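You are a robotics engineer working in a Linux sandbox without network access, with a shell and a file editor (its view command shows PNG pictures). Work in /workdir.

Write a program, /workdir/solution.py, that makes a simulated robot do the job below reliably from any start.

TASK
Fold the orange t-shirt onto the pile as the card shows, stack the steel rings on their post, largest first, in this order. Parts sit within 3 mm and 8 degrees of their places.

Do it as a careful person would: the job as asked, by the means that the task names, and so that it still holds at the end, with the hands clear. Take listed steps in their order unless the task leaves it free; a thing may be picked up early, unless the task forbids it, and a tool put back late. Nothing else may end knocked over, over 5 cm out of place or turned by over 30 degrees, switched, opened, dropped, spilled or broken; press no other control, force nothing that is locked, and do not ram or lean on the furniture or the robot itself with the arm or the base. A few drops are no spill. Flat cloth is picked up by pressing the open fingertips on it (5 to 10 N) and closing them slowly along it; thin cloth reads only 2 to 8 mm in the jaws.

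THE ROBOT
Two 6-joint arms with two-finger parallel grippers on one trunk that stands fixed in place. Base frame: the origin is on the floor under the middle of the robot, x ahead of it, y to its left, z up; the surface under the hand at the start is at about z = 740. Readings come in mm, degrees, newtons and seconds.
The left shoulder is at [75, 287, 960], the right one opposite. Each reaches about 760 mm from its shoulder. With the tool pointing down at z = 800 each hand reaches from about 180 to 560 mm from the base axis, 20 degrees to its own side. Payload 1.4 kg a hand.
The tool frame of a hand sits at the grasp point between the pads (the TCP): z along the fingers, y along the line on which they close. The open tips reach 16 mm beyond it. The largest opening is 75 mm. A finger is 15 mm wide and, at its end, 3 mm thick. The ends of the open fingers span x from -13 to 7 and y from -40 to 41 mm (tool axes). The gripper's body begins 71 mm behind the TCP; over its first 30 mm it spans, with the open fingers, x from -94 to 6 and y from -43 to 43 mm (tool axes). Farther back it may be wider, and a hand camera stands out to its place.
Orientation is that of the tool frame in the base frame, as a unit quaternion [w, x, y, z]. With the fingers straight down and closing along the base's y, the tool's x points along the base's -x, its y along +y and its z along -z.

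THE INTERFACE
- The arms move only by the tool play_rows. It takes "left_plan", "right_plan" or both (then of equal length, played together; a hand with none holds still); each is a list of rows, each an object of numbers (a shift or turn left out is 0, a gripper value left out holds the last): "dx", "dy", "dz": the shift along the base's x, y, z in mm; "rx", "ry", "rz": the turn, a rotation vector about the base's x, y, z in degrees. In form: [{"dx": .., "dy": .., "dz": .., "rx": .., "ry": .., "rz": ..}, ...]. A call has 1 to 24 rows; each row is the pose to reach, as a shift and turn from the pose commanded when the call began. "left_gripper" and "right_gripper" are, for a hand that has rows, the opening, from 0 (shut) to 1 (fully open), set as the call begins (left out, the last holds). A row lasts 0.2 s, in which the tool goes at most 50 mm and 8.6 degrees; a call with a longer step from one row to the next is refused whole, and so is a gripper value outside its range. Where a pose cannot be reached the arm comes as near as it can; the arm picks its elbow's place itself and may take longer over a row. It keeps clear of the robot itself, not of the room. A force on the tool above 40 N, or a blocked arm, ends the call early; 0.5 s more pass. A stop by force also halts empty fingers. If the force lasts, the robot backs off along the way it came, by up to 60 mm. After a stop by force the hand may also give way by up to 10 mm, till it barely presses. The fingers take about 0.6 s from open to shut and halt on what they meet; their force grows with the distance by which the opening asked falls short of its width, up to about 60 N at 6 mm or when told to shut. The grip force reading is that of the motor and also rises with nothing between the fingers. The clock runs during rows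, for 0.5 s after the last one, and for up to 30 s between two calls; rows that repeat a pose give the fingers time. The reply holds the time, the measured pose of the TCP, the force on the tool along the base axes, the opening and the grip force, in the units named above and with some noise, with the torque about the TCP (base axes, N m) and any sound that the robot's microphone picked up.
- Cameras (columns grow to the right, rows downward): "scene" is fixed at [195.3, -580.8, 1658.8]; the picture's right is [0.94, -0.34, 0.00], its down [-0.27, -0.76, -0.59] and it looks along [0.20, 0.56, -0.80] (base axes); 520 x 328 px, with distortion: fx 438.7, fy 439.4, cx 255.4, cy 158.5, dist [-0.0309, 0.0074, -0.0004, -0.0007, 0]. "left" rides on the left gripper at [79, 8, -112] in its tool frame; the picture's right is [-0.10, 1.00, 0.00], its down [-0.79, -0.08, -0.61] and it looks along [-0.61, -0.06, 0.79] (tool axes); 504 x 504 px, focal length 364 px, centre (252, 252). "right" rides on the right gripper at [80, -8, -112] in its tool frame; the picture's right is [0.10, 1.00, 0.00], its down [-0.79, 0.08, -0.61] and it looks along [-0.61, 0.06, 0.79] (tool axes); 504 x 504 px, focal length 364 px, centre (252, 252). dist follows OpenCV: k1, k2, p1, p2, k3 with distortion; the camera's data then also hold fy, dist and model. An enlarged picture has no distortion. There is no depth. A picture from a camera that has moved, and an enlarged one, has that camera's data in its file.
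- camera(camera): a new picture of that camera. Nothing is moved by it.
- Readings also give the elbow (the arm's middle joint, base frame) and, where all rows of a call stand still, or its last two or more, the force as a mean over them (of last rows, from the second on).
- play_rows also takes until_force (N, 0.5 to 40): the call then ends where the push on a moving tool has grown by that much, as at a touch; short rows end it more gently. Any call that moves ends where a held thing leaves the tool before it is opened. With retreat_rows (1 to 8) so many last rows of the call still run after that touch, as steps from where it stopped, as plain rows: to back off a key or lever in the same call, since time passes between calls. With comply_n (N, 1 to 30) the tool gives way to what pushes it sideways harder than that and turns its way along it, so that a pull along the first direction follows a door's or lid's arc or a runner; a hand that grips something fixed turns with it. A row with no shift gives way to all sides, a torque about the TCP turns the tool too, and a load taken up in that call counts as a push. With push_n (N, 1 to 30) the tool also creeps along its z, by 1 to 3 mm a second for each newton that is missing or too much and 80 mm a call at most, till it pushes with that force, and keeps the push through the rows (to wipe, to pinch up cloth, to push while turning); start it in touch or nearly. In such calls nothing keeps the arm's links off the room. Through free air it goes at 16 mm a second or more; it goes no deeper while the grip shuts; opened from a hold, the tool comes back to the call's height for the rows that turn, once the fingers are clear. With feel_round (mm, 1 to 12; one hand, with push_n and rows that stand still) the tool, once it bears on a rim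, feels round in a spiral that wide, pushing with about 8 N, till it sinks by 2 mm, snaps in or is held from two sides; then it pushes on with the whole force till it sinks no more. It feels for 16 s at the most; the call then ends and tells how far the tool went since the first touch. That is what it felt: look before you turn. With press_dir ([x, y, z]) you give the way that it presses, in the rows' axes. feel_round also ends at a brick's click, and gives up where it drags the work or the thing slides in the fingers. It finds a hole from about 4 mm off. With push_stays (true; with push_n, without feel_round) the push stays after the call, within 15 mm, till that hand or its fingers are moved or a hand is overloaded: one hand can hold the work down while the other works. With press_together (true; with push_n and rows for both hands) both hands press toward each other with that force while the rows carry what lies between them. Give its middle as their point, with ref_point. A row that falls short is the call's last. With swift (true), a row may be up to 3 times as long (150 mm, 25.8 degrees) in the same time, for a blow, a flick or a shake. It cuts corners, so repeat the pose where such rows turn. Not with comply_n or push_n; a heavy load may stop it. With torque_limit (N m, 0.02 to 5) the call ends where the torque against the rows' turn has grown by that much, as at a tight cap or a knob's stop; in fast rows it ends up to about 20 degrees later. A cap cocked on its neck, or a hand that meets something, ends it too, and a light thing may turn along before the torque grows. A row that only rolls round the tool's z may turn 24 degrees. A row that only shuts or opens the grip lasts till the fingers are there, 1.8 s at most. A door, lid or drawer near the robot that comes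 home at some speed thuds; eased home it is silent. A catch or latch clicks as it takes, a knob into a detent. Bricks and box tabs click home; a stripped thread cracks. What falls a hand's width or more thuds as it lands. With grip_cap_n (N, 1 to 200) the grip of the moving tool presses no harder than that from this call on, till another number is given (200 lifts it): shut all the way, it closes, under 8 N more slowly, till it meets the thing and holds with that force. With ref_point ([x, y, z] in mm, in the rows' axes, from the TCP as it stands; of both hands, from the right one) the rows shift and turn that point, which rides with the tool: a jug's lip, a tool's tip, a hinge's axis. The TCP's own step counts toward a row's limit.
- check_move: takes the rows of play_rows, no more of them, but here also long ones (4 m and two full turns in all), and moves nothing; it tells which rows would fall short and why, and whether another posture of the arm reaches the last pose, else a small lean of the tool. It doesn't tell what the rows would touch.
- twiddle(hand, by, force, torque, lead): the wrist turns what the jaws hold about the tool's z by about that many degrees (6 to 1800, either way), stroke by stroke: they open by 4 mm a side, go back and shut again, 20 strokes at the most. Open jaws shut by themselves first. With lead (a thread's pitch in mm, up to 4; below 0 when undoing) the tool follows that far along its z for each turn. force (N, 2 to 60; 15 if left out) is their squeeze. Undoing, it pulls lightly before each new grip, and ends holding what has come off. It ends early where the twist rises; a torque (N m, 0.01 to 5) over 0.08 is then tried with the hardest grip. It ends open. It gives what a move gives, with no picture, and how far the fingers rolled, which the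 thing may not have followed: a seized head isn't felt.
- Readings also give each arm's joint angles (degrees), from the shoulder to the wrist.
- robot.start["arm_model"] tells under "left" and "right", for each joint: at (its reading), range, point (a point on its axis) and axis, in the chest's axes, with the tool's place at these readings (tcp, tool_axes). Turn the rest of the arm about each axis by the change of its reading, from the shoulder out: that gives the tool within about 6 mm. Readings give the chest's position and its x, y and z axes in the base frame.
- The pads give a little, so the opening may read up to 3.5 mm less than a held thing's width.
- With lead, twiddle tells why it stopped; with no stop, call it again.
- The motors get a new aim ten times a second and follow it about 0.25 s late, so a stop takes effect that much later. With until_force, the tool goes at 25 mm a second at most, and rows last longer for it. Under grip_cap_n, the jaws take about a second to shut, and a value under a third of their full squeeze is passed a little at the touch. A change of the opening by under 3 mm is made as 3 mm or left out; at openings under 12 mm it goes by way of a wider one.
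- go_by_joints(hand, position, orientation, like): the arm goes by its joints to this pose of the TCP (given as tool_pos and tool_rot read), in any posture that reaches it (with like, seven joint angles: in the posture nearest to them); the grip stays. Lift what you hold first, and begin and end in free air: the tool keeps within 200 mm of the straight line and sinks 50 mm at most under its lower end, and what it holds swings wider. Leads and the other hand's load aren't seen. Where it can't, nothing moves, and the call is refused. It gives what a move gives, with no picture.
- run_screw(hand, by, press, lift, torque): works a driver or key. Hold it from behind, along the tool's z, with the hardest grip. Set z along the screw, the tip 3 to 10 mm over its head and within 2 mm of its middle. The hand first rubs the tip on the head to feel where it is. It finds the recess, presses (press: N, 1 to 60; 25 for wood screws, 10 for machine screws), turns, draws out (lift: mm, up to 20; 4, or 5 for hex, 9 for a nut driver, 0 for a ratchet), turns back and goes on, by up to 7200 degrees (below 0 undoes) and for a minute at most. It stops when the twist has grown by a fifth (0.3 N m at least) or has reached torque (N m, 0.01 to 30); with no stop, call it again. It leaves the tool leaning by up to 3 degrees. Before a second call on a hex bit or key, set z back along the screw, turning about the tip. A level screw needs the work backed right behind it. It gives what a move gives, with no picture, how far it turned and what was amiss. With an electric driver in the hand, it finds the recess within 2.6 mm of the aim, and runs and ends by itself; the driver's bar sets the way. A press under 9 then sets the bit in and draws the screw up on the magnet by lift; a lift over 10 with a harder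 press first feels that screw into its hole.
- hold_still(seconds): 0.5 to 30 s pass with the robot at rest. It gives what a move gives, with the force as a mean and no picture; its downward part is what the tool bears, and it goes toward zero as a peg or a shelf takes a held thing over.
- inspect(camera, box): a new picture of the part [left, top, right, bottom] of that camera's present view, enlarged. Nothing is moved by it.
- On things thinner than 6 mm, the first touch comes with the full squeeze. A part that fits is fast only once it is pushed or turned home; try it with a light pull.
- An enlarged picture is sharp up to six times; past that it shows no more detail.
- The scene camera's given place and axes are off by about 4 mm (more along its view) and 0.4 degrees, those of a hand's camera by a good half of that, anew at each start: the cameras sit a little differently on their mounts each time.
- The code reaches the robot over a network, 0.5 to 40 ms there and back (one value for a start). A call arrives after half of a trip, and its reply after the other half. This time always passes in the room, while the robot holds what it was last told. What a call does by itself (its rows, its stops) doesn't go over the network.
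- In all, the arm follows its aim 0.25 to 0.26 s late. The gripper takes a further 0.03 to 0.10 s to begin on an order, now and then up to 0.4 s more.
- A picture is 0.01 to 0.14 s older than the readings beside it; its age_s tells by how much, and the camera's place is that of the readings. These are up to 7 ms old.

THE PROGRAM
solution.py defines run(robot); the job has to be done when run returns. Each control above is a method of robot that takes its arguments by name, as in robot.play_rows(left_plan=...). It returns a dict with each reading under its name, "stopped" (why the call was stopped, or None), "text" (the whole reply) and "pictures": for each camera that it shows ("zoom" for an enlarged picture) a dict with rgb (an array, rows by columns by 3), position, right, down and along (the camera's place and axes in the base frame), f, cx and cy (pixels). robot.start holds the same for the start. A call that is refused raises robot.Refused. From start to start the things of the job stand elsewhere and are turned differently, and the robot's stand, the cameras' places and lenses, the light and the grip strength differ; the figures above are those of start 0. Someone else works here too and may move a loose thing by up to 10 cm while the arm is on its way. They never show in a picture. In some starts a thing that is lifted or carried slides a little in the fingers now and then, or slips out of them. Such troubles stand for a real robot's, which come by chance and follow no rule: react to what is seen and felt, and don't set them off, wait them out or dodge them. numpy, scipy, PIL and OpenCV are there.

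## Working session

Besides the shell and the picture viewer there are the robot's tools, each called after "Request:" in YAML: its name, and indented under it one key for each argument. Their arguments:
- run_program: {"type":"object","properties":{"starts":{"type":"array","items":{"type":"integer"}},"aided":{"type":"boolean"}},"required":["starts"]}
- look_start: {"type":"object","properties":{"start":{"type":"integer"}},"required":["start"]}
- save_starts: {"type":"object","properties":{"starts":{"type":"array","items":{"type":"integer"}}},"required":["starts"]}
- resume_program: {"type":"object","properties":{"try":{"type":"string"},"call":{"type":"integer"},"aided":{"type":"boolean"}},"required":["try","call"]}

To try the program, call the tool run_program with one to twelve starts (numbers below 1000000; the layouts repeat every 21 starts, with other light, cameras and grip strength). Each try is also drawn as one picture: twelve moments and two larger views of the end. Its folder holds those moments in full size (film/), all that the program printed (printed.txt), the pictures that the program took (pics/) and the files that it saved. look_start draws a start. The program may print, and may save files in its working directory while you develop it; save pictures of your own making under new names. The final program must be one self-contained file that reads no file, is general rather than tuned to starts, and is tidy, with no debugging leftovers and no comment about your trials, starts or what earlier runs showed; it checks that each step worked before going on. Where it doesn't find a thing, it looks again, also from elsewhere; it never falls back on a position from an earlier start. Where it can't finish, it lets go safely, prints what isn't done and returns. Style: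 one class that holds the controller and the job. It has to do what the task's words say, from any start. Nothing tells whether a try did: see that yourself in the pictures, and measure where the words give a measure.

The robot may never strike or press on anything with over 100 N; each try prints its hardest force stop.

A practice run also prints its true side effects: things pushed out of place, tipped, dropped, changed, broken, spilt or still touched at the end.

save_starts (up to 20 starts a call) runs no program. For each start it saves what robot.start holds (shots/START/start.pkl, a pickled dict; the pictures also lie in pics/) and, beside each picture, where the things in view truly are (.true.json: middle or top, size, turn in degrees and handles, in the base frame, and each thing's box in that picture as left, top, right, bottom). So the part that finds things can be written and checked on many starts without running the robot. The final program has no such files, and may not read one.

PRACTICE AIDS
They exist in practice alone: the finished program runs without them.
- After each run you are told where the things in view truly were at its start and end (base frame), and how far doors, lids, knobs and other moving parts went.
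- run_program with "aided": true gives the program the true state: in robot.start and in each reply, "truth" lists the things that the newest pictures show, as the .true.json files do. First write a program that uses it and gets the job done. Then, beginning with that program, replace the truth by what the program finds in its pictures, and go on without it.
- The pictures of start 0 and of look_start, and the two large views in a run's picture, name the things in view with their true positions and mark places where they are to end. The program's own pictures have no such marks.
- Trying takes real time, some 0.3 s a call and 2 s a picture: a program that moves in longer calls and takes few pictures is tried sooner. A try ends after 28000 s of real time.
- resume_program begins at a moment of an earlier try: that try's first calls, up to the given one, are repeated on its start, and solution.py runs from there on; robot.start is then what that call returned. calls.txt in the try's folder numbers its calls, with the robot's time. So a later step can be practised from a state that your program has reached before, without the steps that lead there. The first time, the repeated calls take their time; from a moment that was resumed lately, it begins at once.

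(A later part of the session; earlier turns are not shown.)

View /workdir/pics/m.png

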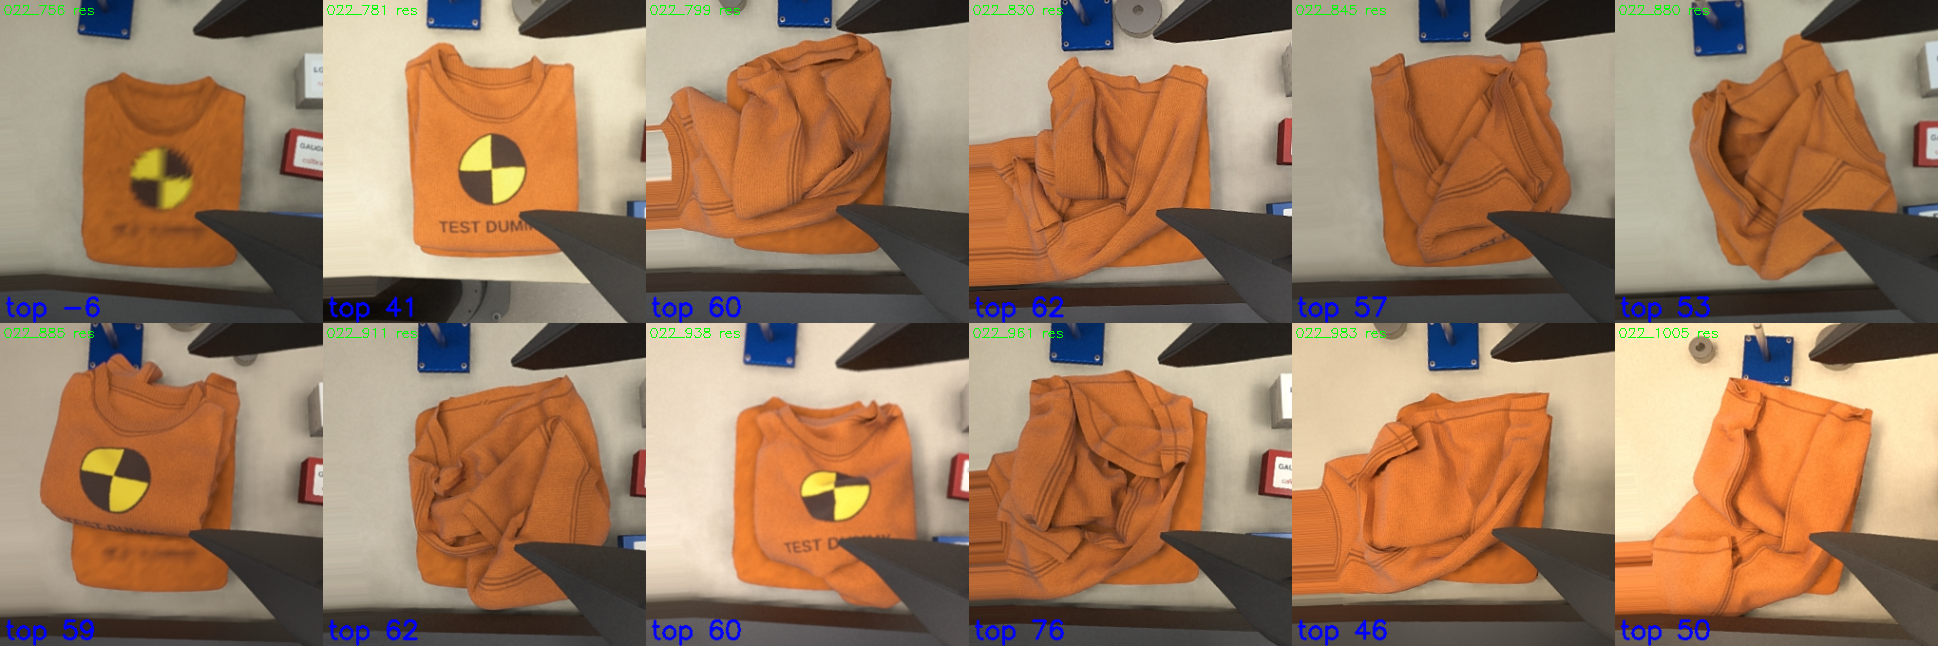

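```bash
cd /workdir; ls runs | tail -5; ls runs/022*/ | head -40; wc -l src/*.py dev/*.py
```

```text
022_start885
022_start911
022_start938
022_start961
022_start983
runs/022_start1005/:
calls.txt
ck_hem.pkl
ck_turn.pkl
film
film.png
h0.png
h2.png
h3.png
hang.png
log.txt
o0.png
o1.png
o2.png
o3.png
o4.png
o5.png
pics
printed.txt
res.png
side.png
solution.py
t0.png
t1.png
t2.png
t3.png
tl.png
tp.png
v001_p0right.pkl
v002_p0scene.pkl
v003_p0left.pkl
v004_p0left.pkl
v005_p0left.pkl
v006_p0left.pkl
v007_p0left.pkl
v008_p0left.pkl
v009_hleft.pkl
v010_hright.pkl
v011_hleft.pkl
v012_hright.pkl
    92 src/00_head.py
   249 src/10_motion.py
   104 src/20_sight.py
    94 src/30_cloth_sight.py
   281 src/35_fold.py
   344 src/40_rings.py
    38 dev/base.py
    79 dev/c.py
    10 dev/c1.py
    22 dev/e1.py
    29 dev/e2.py
    27 dev/e3.py
    52 dev/e4.py
   122 dev/e5.py
    24 dev/e6.py
     8 dev/e7.py
    14 dev/e8.py
    25 dev/e9.py
    22 dev/f1.py
    96 dev/lib.py
    77 dev/mot.py
    24 dev/p1.py
    47 dev/r1.py
    32 dev/r2.py
    39 dev/vis.py
    49 dev/x.py
    77 dev/y.py
  2077 total
```

```bash
cd /workdir; cat src/00_head.py src/10_motion.py src/20_sight.py
```

```text
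"""Folds the t-shirt onto the pile, then stacks the rings on their post."""
import cv2
import numpy as np
from scipy.optimize import least_squares
from scipy.spatial.transform import Rotation

HANDS = ('left', 'right')
SIDE = {'left': 1, 'right': -1}
JOINTS = [0, 1, 3, 4, 5, 6]
ROW = ('dx', 'dy', 'dz', 'rx', 'ry', 'rz')
TABLE = 740.0
OPEN = 75.0
TIP = np.array([-3.0, 0.0, 16.0])
TCP = np.zeros(3)
UP = np.array([0.0, 0.0, 1.0])
EVEN = (1.0, 1.0, 2.0)
LEVEL = (2.5, 0.6, 2.0)

HALF_SHIRT = np.array([[0, 0], [0, 166.5], [265, 166.5], [249, 205], [343, 257], [411, 144],
                       [438, 68], [450, 54], [440, 36], [435, 18], [434, 0]])
SHIRT = np.vstack([HALF_SHIRT, (HALF_SHIRT * [1, -1])[-2:0:-1]])
LENGTH, CUFF = 450.0, np.array([296.0, 231.0])
GRIP_IN = 25.0
BOX = np.array([[-0.5, -0.5], [-0.5, 0.5], [0.5, 0.5], [0.5, -0.5]])
PILE, PILE_TOP = np.array([229.0, 189.0]), TABLE + 42

RINGS = (58.0, 49.0, 40.0, 31.0)
HOLE, THICK = 12.0, 12.0
PLATE, PLATE_TOP, POST = 63.6, TABLE + 8, 63.5
TALL, CARRY = TABLE + 80, TABLE + 120
LEANS = (0, 14, 22, 30, 38, 46, 52)
CLOSE_UP = (85, 0, 420, 335)


def vec(*values):
    return np.array(values, float)


def unit(v):
    return np.asarray(v, float) / np.linalg.norm(v)


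def turn(degrees):
    """Rotation matrix of a rotation vector given in degrees."""
    return cv2.Rodrigues(np.radians(np.asarray(degrees, float)))[0]


def turn_of(matrix):
    return np.degrees(Rotation.from_matrix(matrix).as_rotvec())


def attitude(yaw, tilt=0.0, pitch=0.0):
    """Tool pointing down, pitched about its closing line, tilted along it, then yawed."""
    return turn([0, 0, yaw]) @ turn([tilt, 0, 0]) @ turn([0, -pitch, 0]) @ np.diag([-1.0, 1, -1])


def heading(v):
    return np.degrees(np.arctan2(v[1], v[0]))


def flat(v):
    return vec(v[0], v[1], 0)


def apart(a, b):
    """Distance as seen from above."""
    return np.linalg.norm(a[..., :2] - b[..., :2], axis=-1)


class Unfinished(Exception):
    pass


class Job:
    def __init__(self, robot):
        self.robot = robot
        self.state = dict(robot.start)
        chest = vec(*robot.start['chest position'])
        self.arms = {}
        for hand in HANDS:
            m = robot.start['arm_model'][hand]
            self.arms[hand] = dict(
                at=np.array(m['at'])[JOINTS], range=np.array(m['range'], float)[JOINTS],
                points=np.array(m['point'])[JOINTS] + chest,
                axes=np.array([unit(m['axis'][i]) for i in JOINTS]), tcp=m['tcp'] + chest,
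                rot=Rotation.from_matrix(np.array(m['tool_axes']).T).as_matrix())
        self.sent = {hand: self.joints(hand) for hand in HANDS}
        self.goal = {hand: self.joints(hand) for hand in HANDS}
        self.lag = {hand: vec(0.38, 1.1, 0.55, 1.0, 0.85, 0.85) for hand in HANDS}
        self.loose, self.missed = [], []
        self.bend = 35
        self.skew = self.shirt = self.pile = self.plate = self.post = None

    # ------------------------------------------------------------------- arms

    def call(self, name, **arguments):
        reply = getattr(self.robot, name)(**arguments)
        self.state.update(reply)
        return reply

    def joints(self, hand):
        """The joint readings, made to agree with the steadier reading of the tool's place."""
        q = np.array(self.state[hand + '_joint angles'], float)[JOINTS]
        tcp, _, points, axes = self.chain(hand, q)
        jac = np.radians(np.cross(axes, tcp - points).T)
        return q + np.linalg.solve(jac.T @ jac + np.eye(6), jac.T @ (self.state[hand + '_tool_pos'] - tcp))

    def opening(self, hand):
        return self.state[hand + '_opening']

    def chain(self, hand, q):
        """TCP, tool axes, and a point on and the direction of every joint axis."""
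        arm = self.arms[hand]
        rot, shift, points, axes = np.eye(3), np.zeros(3), [], []
        for point, axis, angle in zip(arm['points'], arm['axes'], q - arm['at']):
            points.append(rot @ point + shift)
            axes.append(rot @ axis)
            step = turn(axis * angle)
            shift = shift + rot @ (point - step @ point)
            rot = rot @ step
        return rot @ arm['tcp'] + shift, rot @ arm['rot'], np.array(points), np.array(axes)

    def pose(self, hand, q=None, point=TIP):
        tcp, rot = self.chain(hand, self.joints(hand) if q is None else q)[:2]
        return tcp + rot @ point, rot

    def aim(self, hand, point=TIP):
        return self.pose(hand, self.goal[hand], point)

    def bearing(self, hand, place):
        return heading(place - self.arms[hand]['points'][0])

    def solve(self, hand, place, rot, q, point=TIP, give=EVEN):
        """Joints that put a point of the tool at a place, as nearly in the attitude as they can.

        give weighs a miss about the tool's x, y and z."""
        low, high = (self.arms[hand]['range'] + [3, -3]).T
        low[2], low[4], high[4] = self.bend, 18, 162
        q = np.clip(q, low, high)
        weight = 12 * np.array(give)[:, None] * rot.T
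        for _ in range(60):
            tcp, now, points, axes = self.chain(hand, q)
            at = tcp + now @ point
            miss = np.r_[place - at, weight @ cv2.Rodrigues(rot @ now.T)[0].ravel()]
            jac = np.vstack([np.cross(axes, at - points).T, weight @ axes.T])
            free = np.ones(6, bool)
            for _ in range(3):
                j = jac * free
                step = np.degrees(np.linalg.solve(j.T @ j + 4 * np.eye(6), j.T @ miss))
                stuck = ((q <= low) & (step < 0)) | ((q >= high) & (step > 0))
                if not stuck.any():
                    break
                free &= ~stuck
            size = np.abs(step).max()
            q = np.clip(q + step * min(1, 12 / max(size, 1e-9)), low, high)
            if size < 0.01:
                break
        return q

    def reach(self, hand, place, rot, point=TIP, give=EVEN):
        """Joints for a pose, sought from the arm's plain posture."""
        bearing = self.bearing(hand, place)
        roll = (heading(rot[:, 1]) - 90 - bearing + 180) % 360 - 180
        seed = vec(-SIDE[hand] * bearing, 30, 85, 60, 90, SIDE[hand] * np.clip(roll, -110, 110))
        return self.solve(hand, place, rot, seed, point, give)

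    def can_reach(self, hand, place, rot, bend=36):
        """Whether the hand gets to a pose with its elbow still bent by this much."""
        q = self.reach(hand, place, rot)
        at, now = self.pose(hand, q)
        return q[2] > bend and max(np.linalg.norm(at - place), np.linalg.norm(turn_of(now @ rot.T))) < 1

    @staticmethod
    def friction(q):
        """How far each joint's command must lead for it to move down, and up."""
        lift = max(q[1], -10)
        return (-vec(0.35, 0.65 + 0.024 * lift, 1.0, 1.05, 0.85, 0.9),
                vec(0.35, 0.9 + 0.008 * lift, 0.75, 1.05, 0.85, 0.9))

    def shift(self, hand, start, end):
        """The row that takes the tool from one set of joints to another."""
        (a, ra), (b, rb) = self.chain(hand, start)[:2], self.chain(hand, end)[:2]
        return np.r_[b - a, turn_of(rb @ ra.T)]

    def split(self, start, end):
        """Joint commands from one to another, for each hand, in steps that a row can take."""
        moves = [self.shift(hand, start[hand], end[hand]) for hand in end]
        if all(np.linalg.norm(m[:3]) < 49 and np.linalg.norm(m[3:]) < 8.4 for m in moves):
            return [end]
        middle = {hand: (start[hand] + end[hand]) / 2 for hand in end}
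        return self.split(start, middle) + self.split(middle, end)

    def send(self, rows, width=None):
        """Plays joint commands, a list for each hand. False if the call was stopped."""
        steps = [self.sent]
        for step in zip(*rows.values()):
            steps += self.split(steps[-1], dict(zip(rows, step)))
        grips = {} if width is None else {
            hand + '_gripper': float(np.clip(width / OPEN, 0, 1)) for hand in rows}
        for first in range(1, len(steps), 24):
            part = steps[first:first + 24]
            plans = {hand + '_plan': [dict(zip(ROW, map(float, self.shift(hand, self.sent[hand], step[hand]))))
                                      for step in part] for hand in rows}
            reply = self.call('play_rows', **plans, **grips)
            self.sent = dict(self.sent, **part[-1])
            if reply['stopped'] or 'hand out of reach' in reply['text']:
                for hand in rows:
                    q = self.goal[hand] = self.joints(hand)
                    self.sent[hand] = q if reply['stopped'] else q + np.clip(self.sent[hand] - q, *self.friction(q))
                return False
        return True

    def drive(self, goals, width=None, hold=0):
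        """Moves through joint goals, leading each joint by its friction."""
        rows = {}
        for hand, way in goals.items():
            q = self.joints(hand)
            lead, rows[hand] = self.sent[hand] - q, []
            low, high = (self.arms[hand]['range'] + [0.3, -0.3]).T
            for goal in way:
                lead = np.clip(lead + 8 * (goal - q), *self.friction(goal))
                rows[hand].append(np.clip(goal + lead, low, high))
                q = goal
            rows[hand] += rows[hand][-1:] * hold
            self.goal[hand] = way[-1]
        return self.send(rows, width)

    def follow(self, paths, width=None, hold=0, point=TIP, give=EVEN):
        """Takes a point of each tool through its list of poses, one to a row."""
        goals = {}
        for hand, poses in paths.items():
            q, goals[hand] = self.goal[hand], []
            for place, rot in poses:
                q = self.solve(hand, place, rot, q, point, give)
                goals[hand].append(q)
        return self.drive(goals, width, hold)

    def move(self, targets, width=None, pace=40, point=TIP, **options):
        """Straight to a pose for each hand; an attitude of None keeps the present one."""
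        ends = {}
        for hand, (place, rot) in targets.items():
            start, now = self.aim(hand, point)
            ends[hand] = start, now, place - start, turn_of((now if rot is None else rot) @ now.T)
        n = int(np.ceil(max(max(np.linalg.norm(way) / pace, np.linalg.norm(swing) / 7.5, 1)
                            for _, _, way, swing in ends.values())))
        paths = {hand: [(start + way * k / n, turn(swing * k / n) @ now) for k in range(1, n + 1)]
                 for hand, (start, now, way, swing) in ends.items()}
        return self.follow(paths, width, point=point, **options)

    def move_by(self, hands, way, width=None, **options):
        return self.move({hand: (self.aim(hand)[0] + way, None) for hand in hands}, width, **options)

    def travel(self, targets, width=None, hold=0, point=TIP, give=EVEN):
        """Goes through free air by the joints, never sinking below the lower end of the way."""
        ends = {hand: (self.goal[hand], self.reach(hand, place, rot, point, give))
                for hand, (place, rot) in targets.items()}
        n = int(np.ceil(max(max(np.linalg.norm(self.shift(hand, a, b)[:3]) / 40,
                                np.abs(b - a).max() / 7, 1) for hand, (a, b) in ends.items())))
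        goals = {hand: [] for hand in ends}
        for hand, (start, end) in ends.items():
            low, high = self.pose(hand, start)[0][2], self.pose(hand, end)[0][2]
            for k in range(1, n):
                q = start + (end - start) * k / n
                at, now = self.pose(hand, q)
                at[2] = low + (high - low) * k / n
                goals[hand].append(self.solve(hand, at, now, q))
            goals[hand].append(end)
        self.drive(goals, width, hold)
        astray = [hand for hand, (_, end) in ends.items()
                  if np.linalg.norm(self.shift(hand, self.joints(hand), end)[:3]) > 12]
        for hand in astray:
            self.sent[hand] = self.sent[hand] - self.goal[hand] + self.joints(hand)
        return not astray or self.drive({hand: [ends[hand][1]] for hand in astray}, width, hold)

    def alight(self, hands):
        """Backs off and comes down to the goal again.

        Each joint then arrives from the same side every time, and stops short by a known lag."""
        rows, sides = {}, {}
        for hand in hands:
            goal, (place, rot) = self.goal[hand], self.aim(hand)
            up = self.solve(hand, place + 28 * UP, rot, goal) - goal
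            sides[hand] = np.where(up < -0.01, -1, 1)
            back = sides[hand] * np.maximum(np.abs(up), (2, 6.3, 5, 5, 4.2, 4.2))
            rows[hand] = [goal - sides[hand] * self.lag[hand] + back * k / 3 for k in (3, 3, 2, 1, 0, 0)]
        done = self.send(rows)
        for hand in hands:
            seen = sides[hand] * (self.joints(hand) - self.sent[hand])
            self.lag[hand] += 0.7 * np.clip(seen - self.lag[hand], -0.8, 0.8) * done
        return done

    def miss(self, hand):
        """How far the fingertips are from their goal."""
        return self.pose(hand)[0] - self.aim(hand)[0]

    def settle(self, hands, within=2.0, tries=2):
        """Corrects, in free air, what the soft joints have left of the last move."""
        for _ in range(tries):
            off = [hand for hand in hands if np.linalg.norm(self.miss(hand)) > within]
            if not off or not self.alight(off):
                break

    def nudge(self, hand, way, pace=5):
        """Goes on from where the tool has got to, with the joints' lag left as it is."""
        q, (place, rot) = self.joints(hand), self.pose(hand)
        n = int(np.ceil(np.linalg.norm(way) / pace + 1e-6))
        goals = [self.solve(hand, place + way * min(k / n, 1), rot, q) for k in range(1, n + 2)]
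        self.goal[hand] = goals[-1]
        return self.send({hand: [self.sent[hand] + goal - q for goal in goals]})

    def grip(self, hands, width, rows=1):
        return self.send({hand: [self.sent[hand]] * rows for hand in hands}, width)

    def park(self, hand):
        place = vec(270, 330 * SIDE[hand], 960)
        if np.linalg.norm(self.aim(hand)[0] - place) > 20:
            self.travel({hand: (place, attitude(0))})

    def yields(self, hand, place):
        """By how much the arm gives here for each newton that it presses down with."""
        return 1.7 * (apart(place, self.arms[hand]['points'][0]) / 500) ** 1.5

    def touch_down(self, targets, force, give=EVEN):
        """Lowers the fingertips onto a surface about here, till they bear on it with about this force."""
        yields = {hand: max(2.5, force * self.yields(hand, place)) for hand, (place, _) in targets.items()}
        paths = {}
        for hand, (place, rot) in targets.items():
            skid = 0.5 * max(yields[hand] - 5, 0) * unit(flat(place - self.arms[hand]['points'][0]))
            paths[hand] = [(place + height * UP, rot) for height in (18, 10, 3)]
            paths[hand] += [(place - share * (skid + yields[hand] * UP), rot) for share in (0.3, 0.7, 1)]
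        self.follow(paths, hold=1, give=give)
        for _ in range(3):
            extra = {hand: yields[hand] - self.miss(hand)[2] for hand in targets}
            off = [hand for hand in targets if extra[hand] < -5 or
                   extra[hand] > 0.3 * yields[hand] and self.state[hand + '_force'][2] < force + 12]
            if not off:
                break
            for hand in off:
                place = self.aim(hand)[0] - np.clip(extra[hand] + 1, -8, 0.5 * yields[hand] + 3) * UP
                self.goal[hand] = self.solve(hand, place, targets[hand][1], self.goal[hand], give=give)
            self.drive({hand: [self.goal[hand]] for hand in off}, hold=1)

    # --------------------------------------------------------------- pictures

    def look(self, camera, box=None):
        """A picture with its camera's place; the box, if given, is enlarged."""
        if box is None:
            picture = self.call('camera', camera=camera)['pictures'][camera]
        else:
            box = [int(side) for side in box]
            picture = self.call('inspect', camera=camera, box=box)['pictures']['zoom']
        pivot = self.state.get(camera + '_tool_pos', picture['position'])
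        return dict(rgb=np.asarray(picture['rgb'], np.float32), eye=vec(*picture['position']),
                    axes=np.column_stack([picture[k] for k in ('right', 'down', 'along')]),
                    f=picture['f'], centre=vec(picture['cx'], picture['cy']) - 0.5,
                    pivot=vec(*pivot), on_hand=camera in HANDS)

    @staticmethod
    def corrected(view, swing, shift=0):
        """The view of a camera that is truly turned about its pivot, and shifted, by this much."""
        rot = turn(swing)
        return dict(view, axes=rot @ view['axes'],
                    eye=view['pivot'] + shift + rot @ (view['eye'] - view['pivot']))

    @staticmethod
    def project(view, points):
        d = (points - view['eye']) @ view['axes']
        return view['f'] * d[..., :2] / np.maximum(d[..., 2:], 1) + view['centre']

    @staticmethod
    def ground(view, pixels, height):
        """Where the rays through pixels meet a level."""
        flat = (pixels - view['centre']) / view['f']
        rays = np.concatenate([flat, np.ones_like(flat[..., :1])], -1) @ view['axes'].T
        return view['eye'] + rays * (height - view['eye'][2]) / np.minimum(rays[..., 2:], -1e-3)

    @staticmethod
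    def sample(image, pixels):
        grid = pixels.astype(np.float32)
        return cv2.remap(image, grid[..., 0], grid[..., 1], cv2.INTER_LINEAR,
                         borderMode=cv2.BORDER_REPLICATE)

    def traced(self, view, points, tangents):
        """Pixels of an outline, and its normals there."""
        pixels = self.project(view, points)
        along = self.project(view, points + 0.01 * tangents) - pixels
        along /= np.linalg.norm(along, axis=-1, keepdims=True) + 1e-12
        return pixels, along[..., ::-1] * [-1, 1]

    @staticmethod
    def tones(view):
        return np.log(cv2.GaussianBlur(view['rgb'], (0, 0), 0.8) + 25)

    def grain(self, view):
        """The direction of the edge at each pixel, as a doubled angle that fades where there is none."""
        gy, gx = np.gradient(self.tones(view), axis=(0, 1))
        xx, xy, yy = (cv2.GaussianBlur((a * b).sum(2), (0, 0), 0.9)
                      for a, b in ((gx, gx), (gx, gy), (gy, gy)))
        return np.dstack([xx - yy, 2 * xy]) / (xx + yy + 6e-4)[..., None]

    def evidence(self, view, grain, points, tangents):
        """For each of many outlines, how well it lies on edges: from 0 to 1."""
        pixels, normal = self.traced(view, points, tangents)
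        seen = self.sample(grain, pixels)
        fit = seen[..., 0] * (normal[..., 0] ** 2 - normal[..., 1] ** 2)
        fit += seen[..., 1] * 2 * normal[..., 0] * normal[..., 1]
        return (fit * ((pixels >= 0) & (pixels < grain.shape[1::-1])).all(-1)).mean(-1)

    def snap(self, image, outline, start, spread, reaches, least, falling=False):
        """Fits the parameters of an outline to the nearest edges across it.

        Gives them with the share of the outline that ends up on an edge."""
        x = start
        for reach in reaches:
            pixels, normal = outline(x)
            steps = np.arange(-reach - 0.75, reach + 0.8, 0.5)
            cuts = self.sample(image, pixels[:, None] + normal[:, None] * steps[:, None])
            rise = cuts[:, 2:] - cuts[:, :-2]
            power = -rise if falling else np.linalg.norm(rise, axis=-1)
            steps, index = steps[1:-1], np.arange(len(pixels))
            best = np.clip((power / (1 + (steps / reach) ** 2)).argmax(1), 1, len(steps) - 2)
            a, b, c = (power[index, best + k] for k in (-1, 0, 1))
            across = steps[best] + np.clip(0.25 * (a - c) / np.minimum(a - 2 * b + c, -1e-9), -1, 1)
            found = pixels + normal * across[:, None]
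            good = (b > least) & ((found > 2) & (found < vec(*image.shape[1::-1]) - 3)).all(1)

            def misses(x):
                off = ((outline(x)[0] - found) * normal).sum(1)[good] / (0.3 + 0.1 * reach)
                return np.r_[np.sign(off) * np.sqrt(np.log1p(off ** 2)), (x - start) / spread]

            x = least_squares(misses, x, x_scale=spread, max_nfev=15).x
        return x, (np.abs(misses(x)[:-len(x)]) < 1.3).sum() / len(pixels)

    @staticmethod
    def in_sight(view, pixels):
        """Which pixels lie in the picture and clear of the camera's own shut fingers."""
        across, down = np.moveaxis((pixels - view['centre']) / view['f'], -1, 0)
        clear = (np.abs(across) > 0.72 * (down + 0.21)) & (down < 0.38) | (not view['on_hand'])
        return clear & ((pixels >= 2) & (pixels < vec(*view['rgb'].shape[1::-1]) - 3)).all(-1)

    def from_above(self, view, image, height, xs, ys):
        """An image of the view laid on a level, the places of its pixels, and which of them are seen."""
        places = np.dstack(np.meshgrid(np.arange(*xs), np.arange(*ys), [height], indexing='ij'))
        pixels = self.project(view, places)
        return self.sample(image, pixels), places, self.in_sight(view, pixels)
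```

```bash
cd /workdir; cat src/35_fold.py
```

```text
    # ---------------------------------------------------------- folding

    def overview(self, y):
        """A picture of the table's left side from high up, with the left hand's camera."""
        self.travel({'left': (vec(375, y, 1045), turn([0, -10, 0]) @ attitude(90, 0, -27))}, 0, hold=1, point=TCP)
        self.settle(['left'], 4, 1)
        return self.corrected(self.look('left'), *self.skew)

    def scene(self):
        rows, columns = self.robot.start['pictures']['scene']['rgb'].shape[:2]
        return self.look('scene', (0, 0, columns, rows))

    def find_shirt(self):
        """Finds the spread shirt, and from its known shape how the left camera truly sits."""
        self.travel({hand: (vec(200, 520 * SIDE[hand], 1000), attitude(50 * SIDE[hand])) for hand in HANDS}, 0)
        scene = self.scene()
        rough, score = self.locate(scene, SHIRT, TABLE + 3)
        self.skew = np.zeros((2, 3))
        view = self.overview(rough[1] / 2 + 125 if score > 0.3 else 250)
        pose, score = self.locate(view, SHIRT, TABLE + 3)
        if score < 0.4:
            raise Unfinished('the spread shirt was not found')
        views = [view, scene] if apart(pose, rough) < 60 else [view]
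        self.shirt, self.skew = self.fit_outline(views, SHIRT, TABLE + 3, [pose, rough])

    def follow_shirt(self):
        view = self.overview(self.shirt[1] / 2 + 125)
        self.shirt = self.fit_outline([view], SHIRT, TABLE + 3, [self.shirt], 30)[0]
        return view

    def measure(self, pose, height, aside, yaw=None):
        """Pose and size of the folded shirt that lies about here, and its rim."""
        view = self.overview(pose[1] + aside)
        points = self.ground(view, self.rim(view), TABLE + height)
        points = points[(points[:, 1] > self.pile[1] + 135) & (points[:, 0] < 715) & (points[:, 0] > 140)]
        if len(points) < 200:
            raise Unfinished('the shirt was lost from sight')
        return *self.fit_box(points, pose[2] if yaw is None else yaw), points

    def pinch(self, targets, width, slide, force, steps=1):
        """Presses the open fingertips on the cloth and shuts them in steps, sliding along by so much."""
        self.touch_down(targets, force, LEVEL)
        starts = {hand: self.aim(hand)[0] for hand in targets}
        for step in range(1, steps + 1):
            self.follow({hand: [(starts[hand] + slide * step / steps, rot)] * (1 + (step == steps))
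                         for hand, (_, rot) in targets.items()}, width * (1 - step / steps), give=LEVEL)
        if max(self.opening(hand) for hand in targets) > 10:
            self.grip(targets, 0, 2)
        return all(self.opening(hand) > 0.8 for hand in targets)

    def turn_in(self, side, edge, slant, fold, lean, arch, bulge, level):
        """Pinches an edge of the spread shirt, which faces the hem by a slant, and lays it over a fold."""
        hand, width = 'left', 30
        origin, axes = self.frame(self.shirt)
        along, out = axes[:, 0], side * axes[:, 1]
        cos, sin = np.cos(np.radians(slant)), np.sin(np.radians(slant))
        border, beyond, onward = origin + edge[0] * along + edge[1] * out, cos * out - sin * along, -cos * out - sin * along

        def rot(share):
            return turn(along * side * lean * share) @ attitude(self.shirt[2] + side * slant * (1 - 2 * share))

        place = border - beyond * (2 + width / 2)
        self.travel({hand: (place + 85 * UP, rot(0))}, width, give=LEVEL)
        self.move({hand: (place + 26 * UP, rot(0))}, pace=20, hold=1, give=LEVEL)
        self.settle([hand], 4, 1)
        place += beyond * (self.edge_near(self.look(hand), border + 3 * UP, beyond, half=30) or 0)
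        if not self.pinch({hand: (place + UP, rot(0))}, width, -beyond * width / 2, 5):
            return False
        start, reach = place - beyond * width / 2, edge[1] - cos * (2 + width) - fold
        end = origin + (edge[0] + sin * (18 + width)) * along + (fold - reach + 3) * out
        path = []
        for share in np.linspace(0, 1, 6 + int(reach / 10))[1:]:
            rise, way = np.sin(np.pi * share), (1 - np.cos(np.pi * share)) / 2
            path.append((start + (end - start) * way - bulge * rise ** 2 * along
                         + (2 + (level - 2) * way + arch * rise) * UP, rot(share)))
        self.follow({hand: path}, give=LEVEL)
        held = self.opening(hand) > 0.8
        self.let_go([hand], onward, 24, 55)
        return held

    def fold_side(self, side):
        o = self.o
        return self.turn_in(side, CUFF, 29, o['e'], o['lean'], o['arch'], o['bulge'], 16 + 3 * side)

    def let_go(self, hands, onward, width, wipe):
        """Opens the jaws and draws them away low, so that the trailing finger smooths out the pinch."""
        self.grip(hands, width)
        ways = [onward * wipe * k / 4 + UP * k for k in (1, 2, 3)] + [onward * wipe + 12 * UP]
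        ways += [ways[-1] + UP * rise for rise in (25, 65)]
        self.follow({hand: [(self.aim(hand)[0] + way, self.aim(hand)[1]) for way in ways] for hand in hands},
                    give=(1.2, 1.2, 2))

    def shove(self, start, end, spin=0.0, force=9):
        """Slides and spins the cloth on the table under the left hand's open fingertips."""
        hand = 'left'
        yaw = (self.bearing(hand, start) + self.bearing(hand, end) - spin) / 2
        if abs(spin) < 45:
            yaw = max(yaw - 70, -90 - spin / 2)
        self.travel({hand: (flat(start) + (TABLE + 90) * UP, attitude(yaw))}, OPEN, give=LEVEL)
        self.move({hand: (flat(start) + (TABLE + 45) * UP, attitude(yaw))}, pace=25, give=LEVEL)
        self.touch_down({hand: (flat(start) + (TABLE + 5) * UP, attitude(yaw))}, force, LEVEL)
        sunk, level = self.miss(hand)[2], self.pose(hand)[0][2]
        count = int(max(abs(spin) / 8, apart(start, end) / 14)) + 1
        path = []
        for share in np.linspace(0, 1, count + 1)[1:]:
            place = flat(start + (end - start) * share)
            depth = sunk * self.yields(hand, place) / self.yields(hand, start)
            path.append((place + (level - depth) * UP, attitude(yaw + spin * share)))
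        self.follow({hand: path}, hold=1, give=LEVEL)
        self.move({hand: (flat(self.pose(hand)[0]) + (TABLE + 90) * UP, None)}, pace=30, give=LEVEL)

    def pair(self, pose, ahead, height, spread, tilt=0.0, pitch=29.0):
        """Poses for both hands side by side, their jaws closing along a frame's x."""
        origin, axes = self.frame(pose)
        return {hand: (origin + axes @ place, axes @ turn([0, lean, 0]) @ attitude(-90 * SIDE[hand], 0, back))
                for hand, *place, lean, back in zip(HANDS, *np.broadcast_arrays(ahead, spread, height, tilt, pitch))}

    def trailing(self, pose, ahead, height, spread, pitch):
        """How far each hand can lean over forward here, without being pitched by more than this."""
        tilts = np.arange(self.o['t1'], -11, -5)
        return vec(*(next((tilt for tilt in tilts if self.can_reach(
            hand, *self.pair(pose, ahead, height, spread, tilt, pitch)[hand], self.bend + 1)), tilts[-1])
            for hand in HANDS))

    def carry(self, pairs, **options):
        return self.follow({hand: [pair[hand] for pair in pairs] for hand in HANDS}, give=LEVEL, **options)

    def corner(self, hand, view, edge, half, level):
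        """How far the corner on this hand's side of a cloth's end lies off, along and across a frame."""
        origin, axes = self.frame(edge)
        along, out, origin = axes[:, 0], SIDE[hand] * axes[:, 1], flat(origin) + (level + 3) * UP
        side = self.edge_near(view, origin + 42 * along + half * out, out, 36, 10) or 0
        end = self.edge_near(view, origin + (half + side - GRIP_IN) * out, -along, 36, 10) or 0
        return vec(-end, SIDE[hand] * side, 0)

    def take_edge(self, edge, half, width, tilt, outside, plough, gather, steps):
        """Takes the cloth's near end by its corners. Gives where they lie, along and across, or None.

        The near finger of each hand comes down on the table outside the edge, ploughs into it, and
        gathers on while the jaws shut."""
        axes, spread = self.frame(edge)[1], vec(1, -1) * (half - GRIP_IN)
        cos, sin = np.cos(np.radians(tilt)), -np.sin(np.radians(tilt))
        offs, sunk = ({hand: np.zeros(3) for hand in HANDS} for _ in range(2))

        def poses(ahead, height, width=width):
            pair = self.pair(edge, ahead + width / 2 * cos, height + width / 2 * sin, spread, tilt)
            return {hand: (place + axes @ offs[hand] + sunk[hand], rot) for hand, (place, rot) in pair.items()}

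        for hand, target in poses(-outside, 95).items():
            self.travel({hand: target}, width, give=LEVEL)
        self.move(poses(-outside, 30), pace=20, hold=1, give=LEVEL)
        self.settle(HANDS, 4, 1)
        offs = {hand: self.corner(hand, self.look(hand), edge, half, TABLE) for hand in HANDS}
        for last in (False, True):
            self.touch_down(poses(-outside, 2), 5, LEVEL)
            tips = {hand: self.pose(hand)[0] - place for hand, (place, _) in poses(-outside, 0).items()}
            seen = {hand: self.corner(hand, self.look(hand), edge, half, TABLE + tips[hand][2] - 3) for hand in HANDS}
            if last or max(apart(axes @ (seen[hand] - offs[hand]), tips[hand]) for hand in HANDS) < 6:
                break
            self.move(poses(-outside, 24), pace=12, give=LEVEL)
            offs = seen
        sunk = {hand: self.aim(hand)[0] - place for hand, (place, _) in poses(-outside, 0).items()}
        if plough:
            offs, sunk = seen, {hand: sunk[hand] * UP for hand in HANDS}
            self.carry([poses(ahead, 0) for ahead in np.linspace(-outside, plough - outside, 7)[1:]])
        for share in np.linspace(0, 1, steps + 1)[1:]:
            self.carry([poses(plough - outside + gather * share, 0, width * (1 - share))] * (1 + (share == 1)),
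                       width=width * (1 - share))
        if max(self.opening(hand) for hand in HANDS) > 14:
            self.grip(HANDS, 0, 2)
        if min(self.opening(hand) for hand in HANDS) < 0.8:
            return None
        return np.array([offs[hand][:2] for hand in HANDS]).T + [(0, 0), spread]

    def farthest(self, view, hand, pose):
        """How far along a frame's x the cloth on this hand's side reaches."""
        points = self.local(pose, self.ground(view, self.rim(view), TABLE + 3))
        points = points[(np.abs(points[:, 0]) < 55) & (np.abs(points[:, 1] - 45 * SIDE[hand]) < 55)]
        return np.percentile(points[:, 0], 97) if len(points) > 40 else 0

    def fold_hem(self, hem, half):
        """Lifts the hem, which draws the collar within reach, and lays it on the shoulders."""
        o = self.o
        width, outside, tilt = o['hem']
        held = self.take_edge(hem, half, width, tilt, outside, 0, width, 2)
        if held is None:
            return False
        lift, (origin, axes), taken = o['h'], self.frame(hem), width - outside
        spread = held[1] + (2, -2)
        self.carry([self.pair(hem, taken + held[0] * (1 - share) + 10 * share, 3 + lift * share, spread,
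                              tilt + (-25 - tilt) * share) for share in np.linspace(0, 1, 11)[1:]])
        collar = LENGTH - (0.95 * lift - 91)
        end, leaf = collar - o['short'] - taken, 195 - taken
        spine, last = end - leaf, self.trailing(hem, end + 25, 22, spread, 44)
        path = [self.pair(hem, (taken + 10) * (1 - share) + spine * share, lift + (leaf - lift) * share, spread, -25)
                for share in (0.25, 0.5, 0.75, 1)]
        path += [self.pair(hem, spine + leaf * np.sin(a), 22 + (leaf - 22) * np.cos(a) ** 1.3, spread,
                           -25 + (last + 25) * a / 1.3) for a in np.linspace(0, 1.0, 9)[1:]]
        path += [self.pair(hem, end - 22, 50, spread, last)]
        self.carry(path, hold=1)
        ends, sides = [], []
        for hand in HANDS:
            view, out = self.look(hand), SIDE[hand] * axes[:, 1]
            ends.append(self.farthest(view, hand, self.ahead(hem, collar)))
            side = self.edge_near(view, origin + (collar + ends[-1] - 48) * axes[:, 0] + 90 * out + 3 * UP, out, 40, 10)
            sides.append(SIDE[hand] * (90 + (side or 0) - GRIP_IN))
        spread = np.mean(sides) + vec(0.5, -0.5) * np.clip(np.ptp(sides), np.ptp(spread) - 2, np.ptp(spread) + 6)
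        self.move(self.pair(hem, end + np.mean(ends) + np.clip(ends - np.mean(ends), -6, 6), 20, spread, last),
                  pace=10, give=LEVEL)
        self.let_go(HANDS, axes[:, 0], 30, 52)
        return True

    def left_behind(self, hand, edge, reach):
        """What share of the table under a lifted hand is still covered with cloth."""
        view, (origin, axes) = self.look(hand), self.frame(edge)
        along, across = np.meshgrid(np.arange(4, reach, 2), np.arange(35, 80, 2) * SIDE[hand])
        points = origin + np.dstack([along, across, 5 + 0 * along]) @ axes.T
        return self.sample(self.cloth(view), self.project(view, points)).mean()

    def turn_over(self, collar, length, half):
        """Hangs the packet from its shoulders and lays it on the pile, fold first."""
        o = self.o
        tilt, width, plough, gather = o['top']
        held = self.take_edge(collar, half, width, tilt, 16, 16 + plough, gather, 5)
        if held is None:
            return False
        taken, spread = plough + gather + 4, held[1] + (2, -2)
        hang = length - taken
        self.carry([self.pair(collar, held[0] + taken + 6 * k, 6 + 22 * k, spread, tilt) for k in (1, 2, 3)], hold=1)
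        left = [self.left_behind(hand, collar, 30) for hand in HANDS]
        self.carry([self.pair(collar, held[0] * (1 - share) + taken + 18, 72 + (hang + 14) * share, spread,
                              tilt + (-25 - tilt) * share) for share in np.linspace(0, 1, 9)[1:]])
        spread = spread - spread.mean()
        near = -length / 2 - o['drag']
        here, there = self.ahead(collar, taken + 18), self.ahead(self.pile, near)
        pitch = vec(np.interp(self.pile[1], (-230, -130), (42, 30)), 29)
        self.carry([self.pair(here + (there - here) * share, 0, hang + 86, spread, -25, 29 + (pitch - 29) * share)
                    for share in (1 - np.cos(np.linspace(0, np.pi, 19)[1:])) / 2], hold=3)
        end = PILE[0] / 2 - taken + o['over']
        last = self.trailing(self.pile, end + 30, 62, spread, 50)
        path = [self.pair(self.pile, near, hang + 86 - k * 14, spread, -25, pitch) for k in (1, 2, 3)]
        path += [self.pair(self.pile, near + (end - near) * (1 - (1 - share) ** 1.6),
                           42 + o['low'] + (hang + 2 - o['low']) * (1 - share) ** 1.15, spread, -25 + (last + 25) * share, pitch)
                 for share in np.linspace(0, 1, 17)[1:]]
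        self.carry(path)
        self.let_go(HANDS, self.frame(self.pile)[1][:, 0], o['open'], taken + 28)
        return True

    def ahead(self, pose, distance):
        return pose + distance * vec(*self.frame(pose)[1][:2, 0], 0)

    def fold_shirt(self):
        self.bend = 52
        self.find_shirt()
        for side in (-1, 1):
            for _ in range(3):
                if self.fold_side(side):
                    break
                self.follow_shirt()
            if side < 0:
                self.follow_shirt()
        strip, size, _ = self.measure(self.ahead(self.shirt, LENGTH / 2), 5, 5)
        hem = self.ahead(strip, -size[0] / 2)
        way = vec(235 - hem[0], max(-75, min(140 - hem[1], 0)), 0)
        press = self.frame(self.ahead(hem, 228))[0]
        self.shove(press, press + way)
        strip, size, _ = self.measure(strip + way, 5, 5)
        self.fold_hem(self.ahead(strip, -size[0] / 2), size[1] / 2)
        self.park('right')
        packet, size, _ = self.measure(strip, 10, 35)
        for tried in range(3):
            spin = -1.15 * packet[2] if tried else 192 * np.sign(packet[2]) - packet[2]
            place = vec(360 + size[0] / 2, 220, TABLE)
            if tried and abs(packet[2]) < 10 and -20 < packet[0] - place[0] < 25:
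                break
            self.shove(self.frame(packet)[0], place, spin, 12)
            packet, size, rim = self.measure(place, 10, 35, 0)
        ends = np.percentile(self.local(packet, rim)[:, 0], (2, 95))
        self.turn_over(self.ahead(packet, ends[0] + 8), ends[1] - ends[0], size[1] / 2)
        self.bend = 35
```

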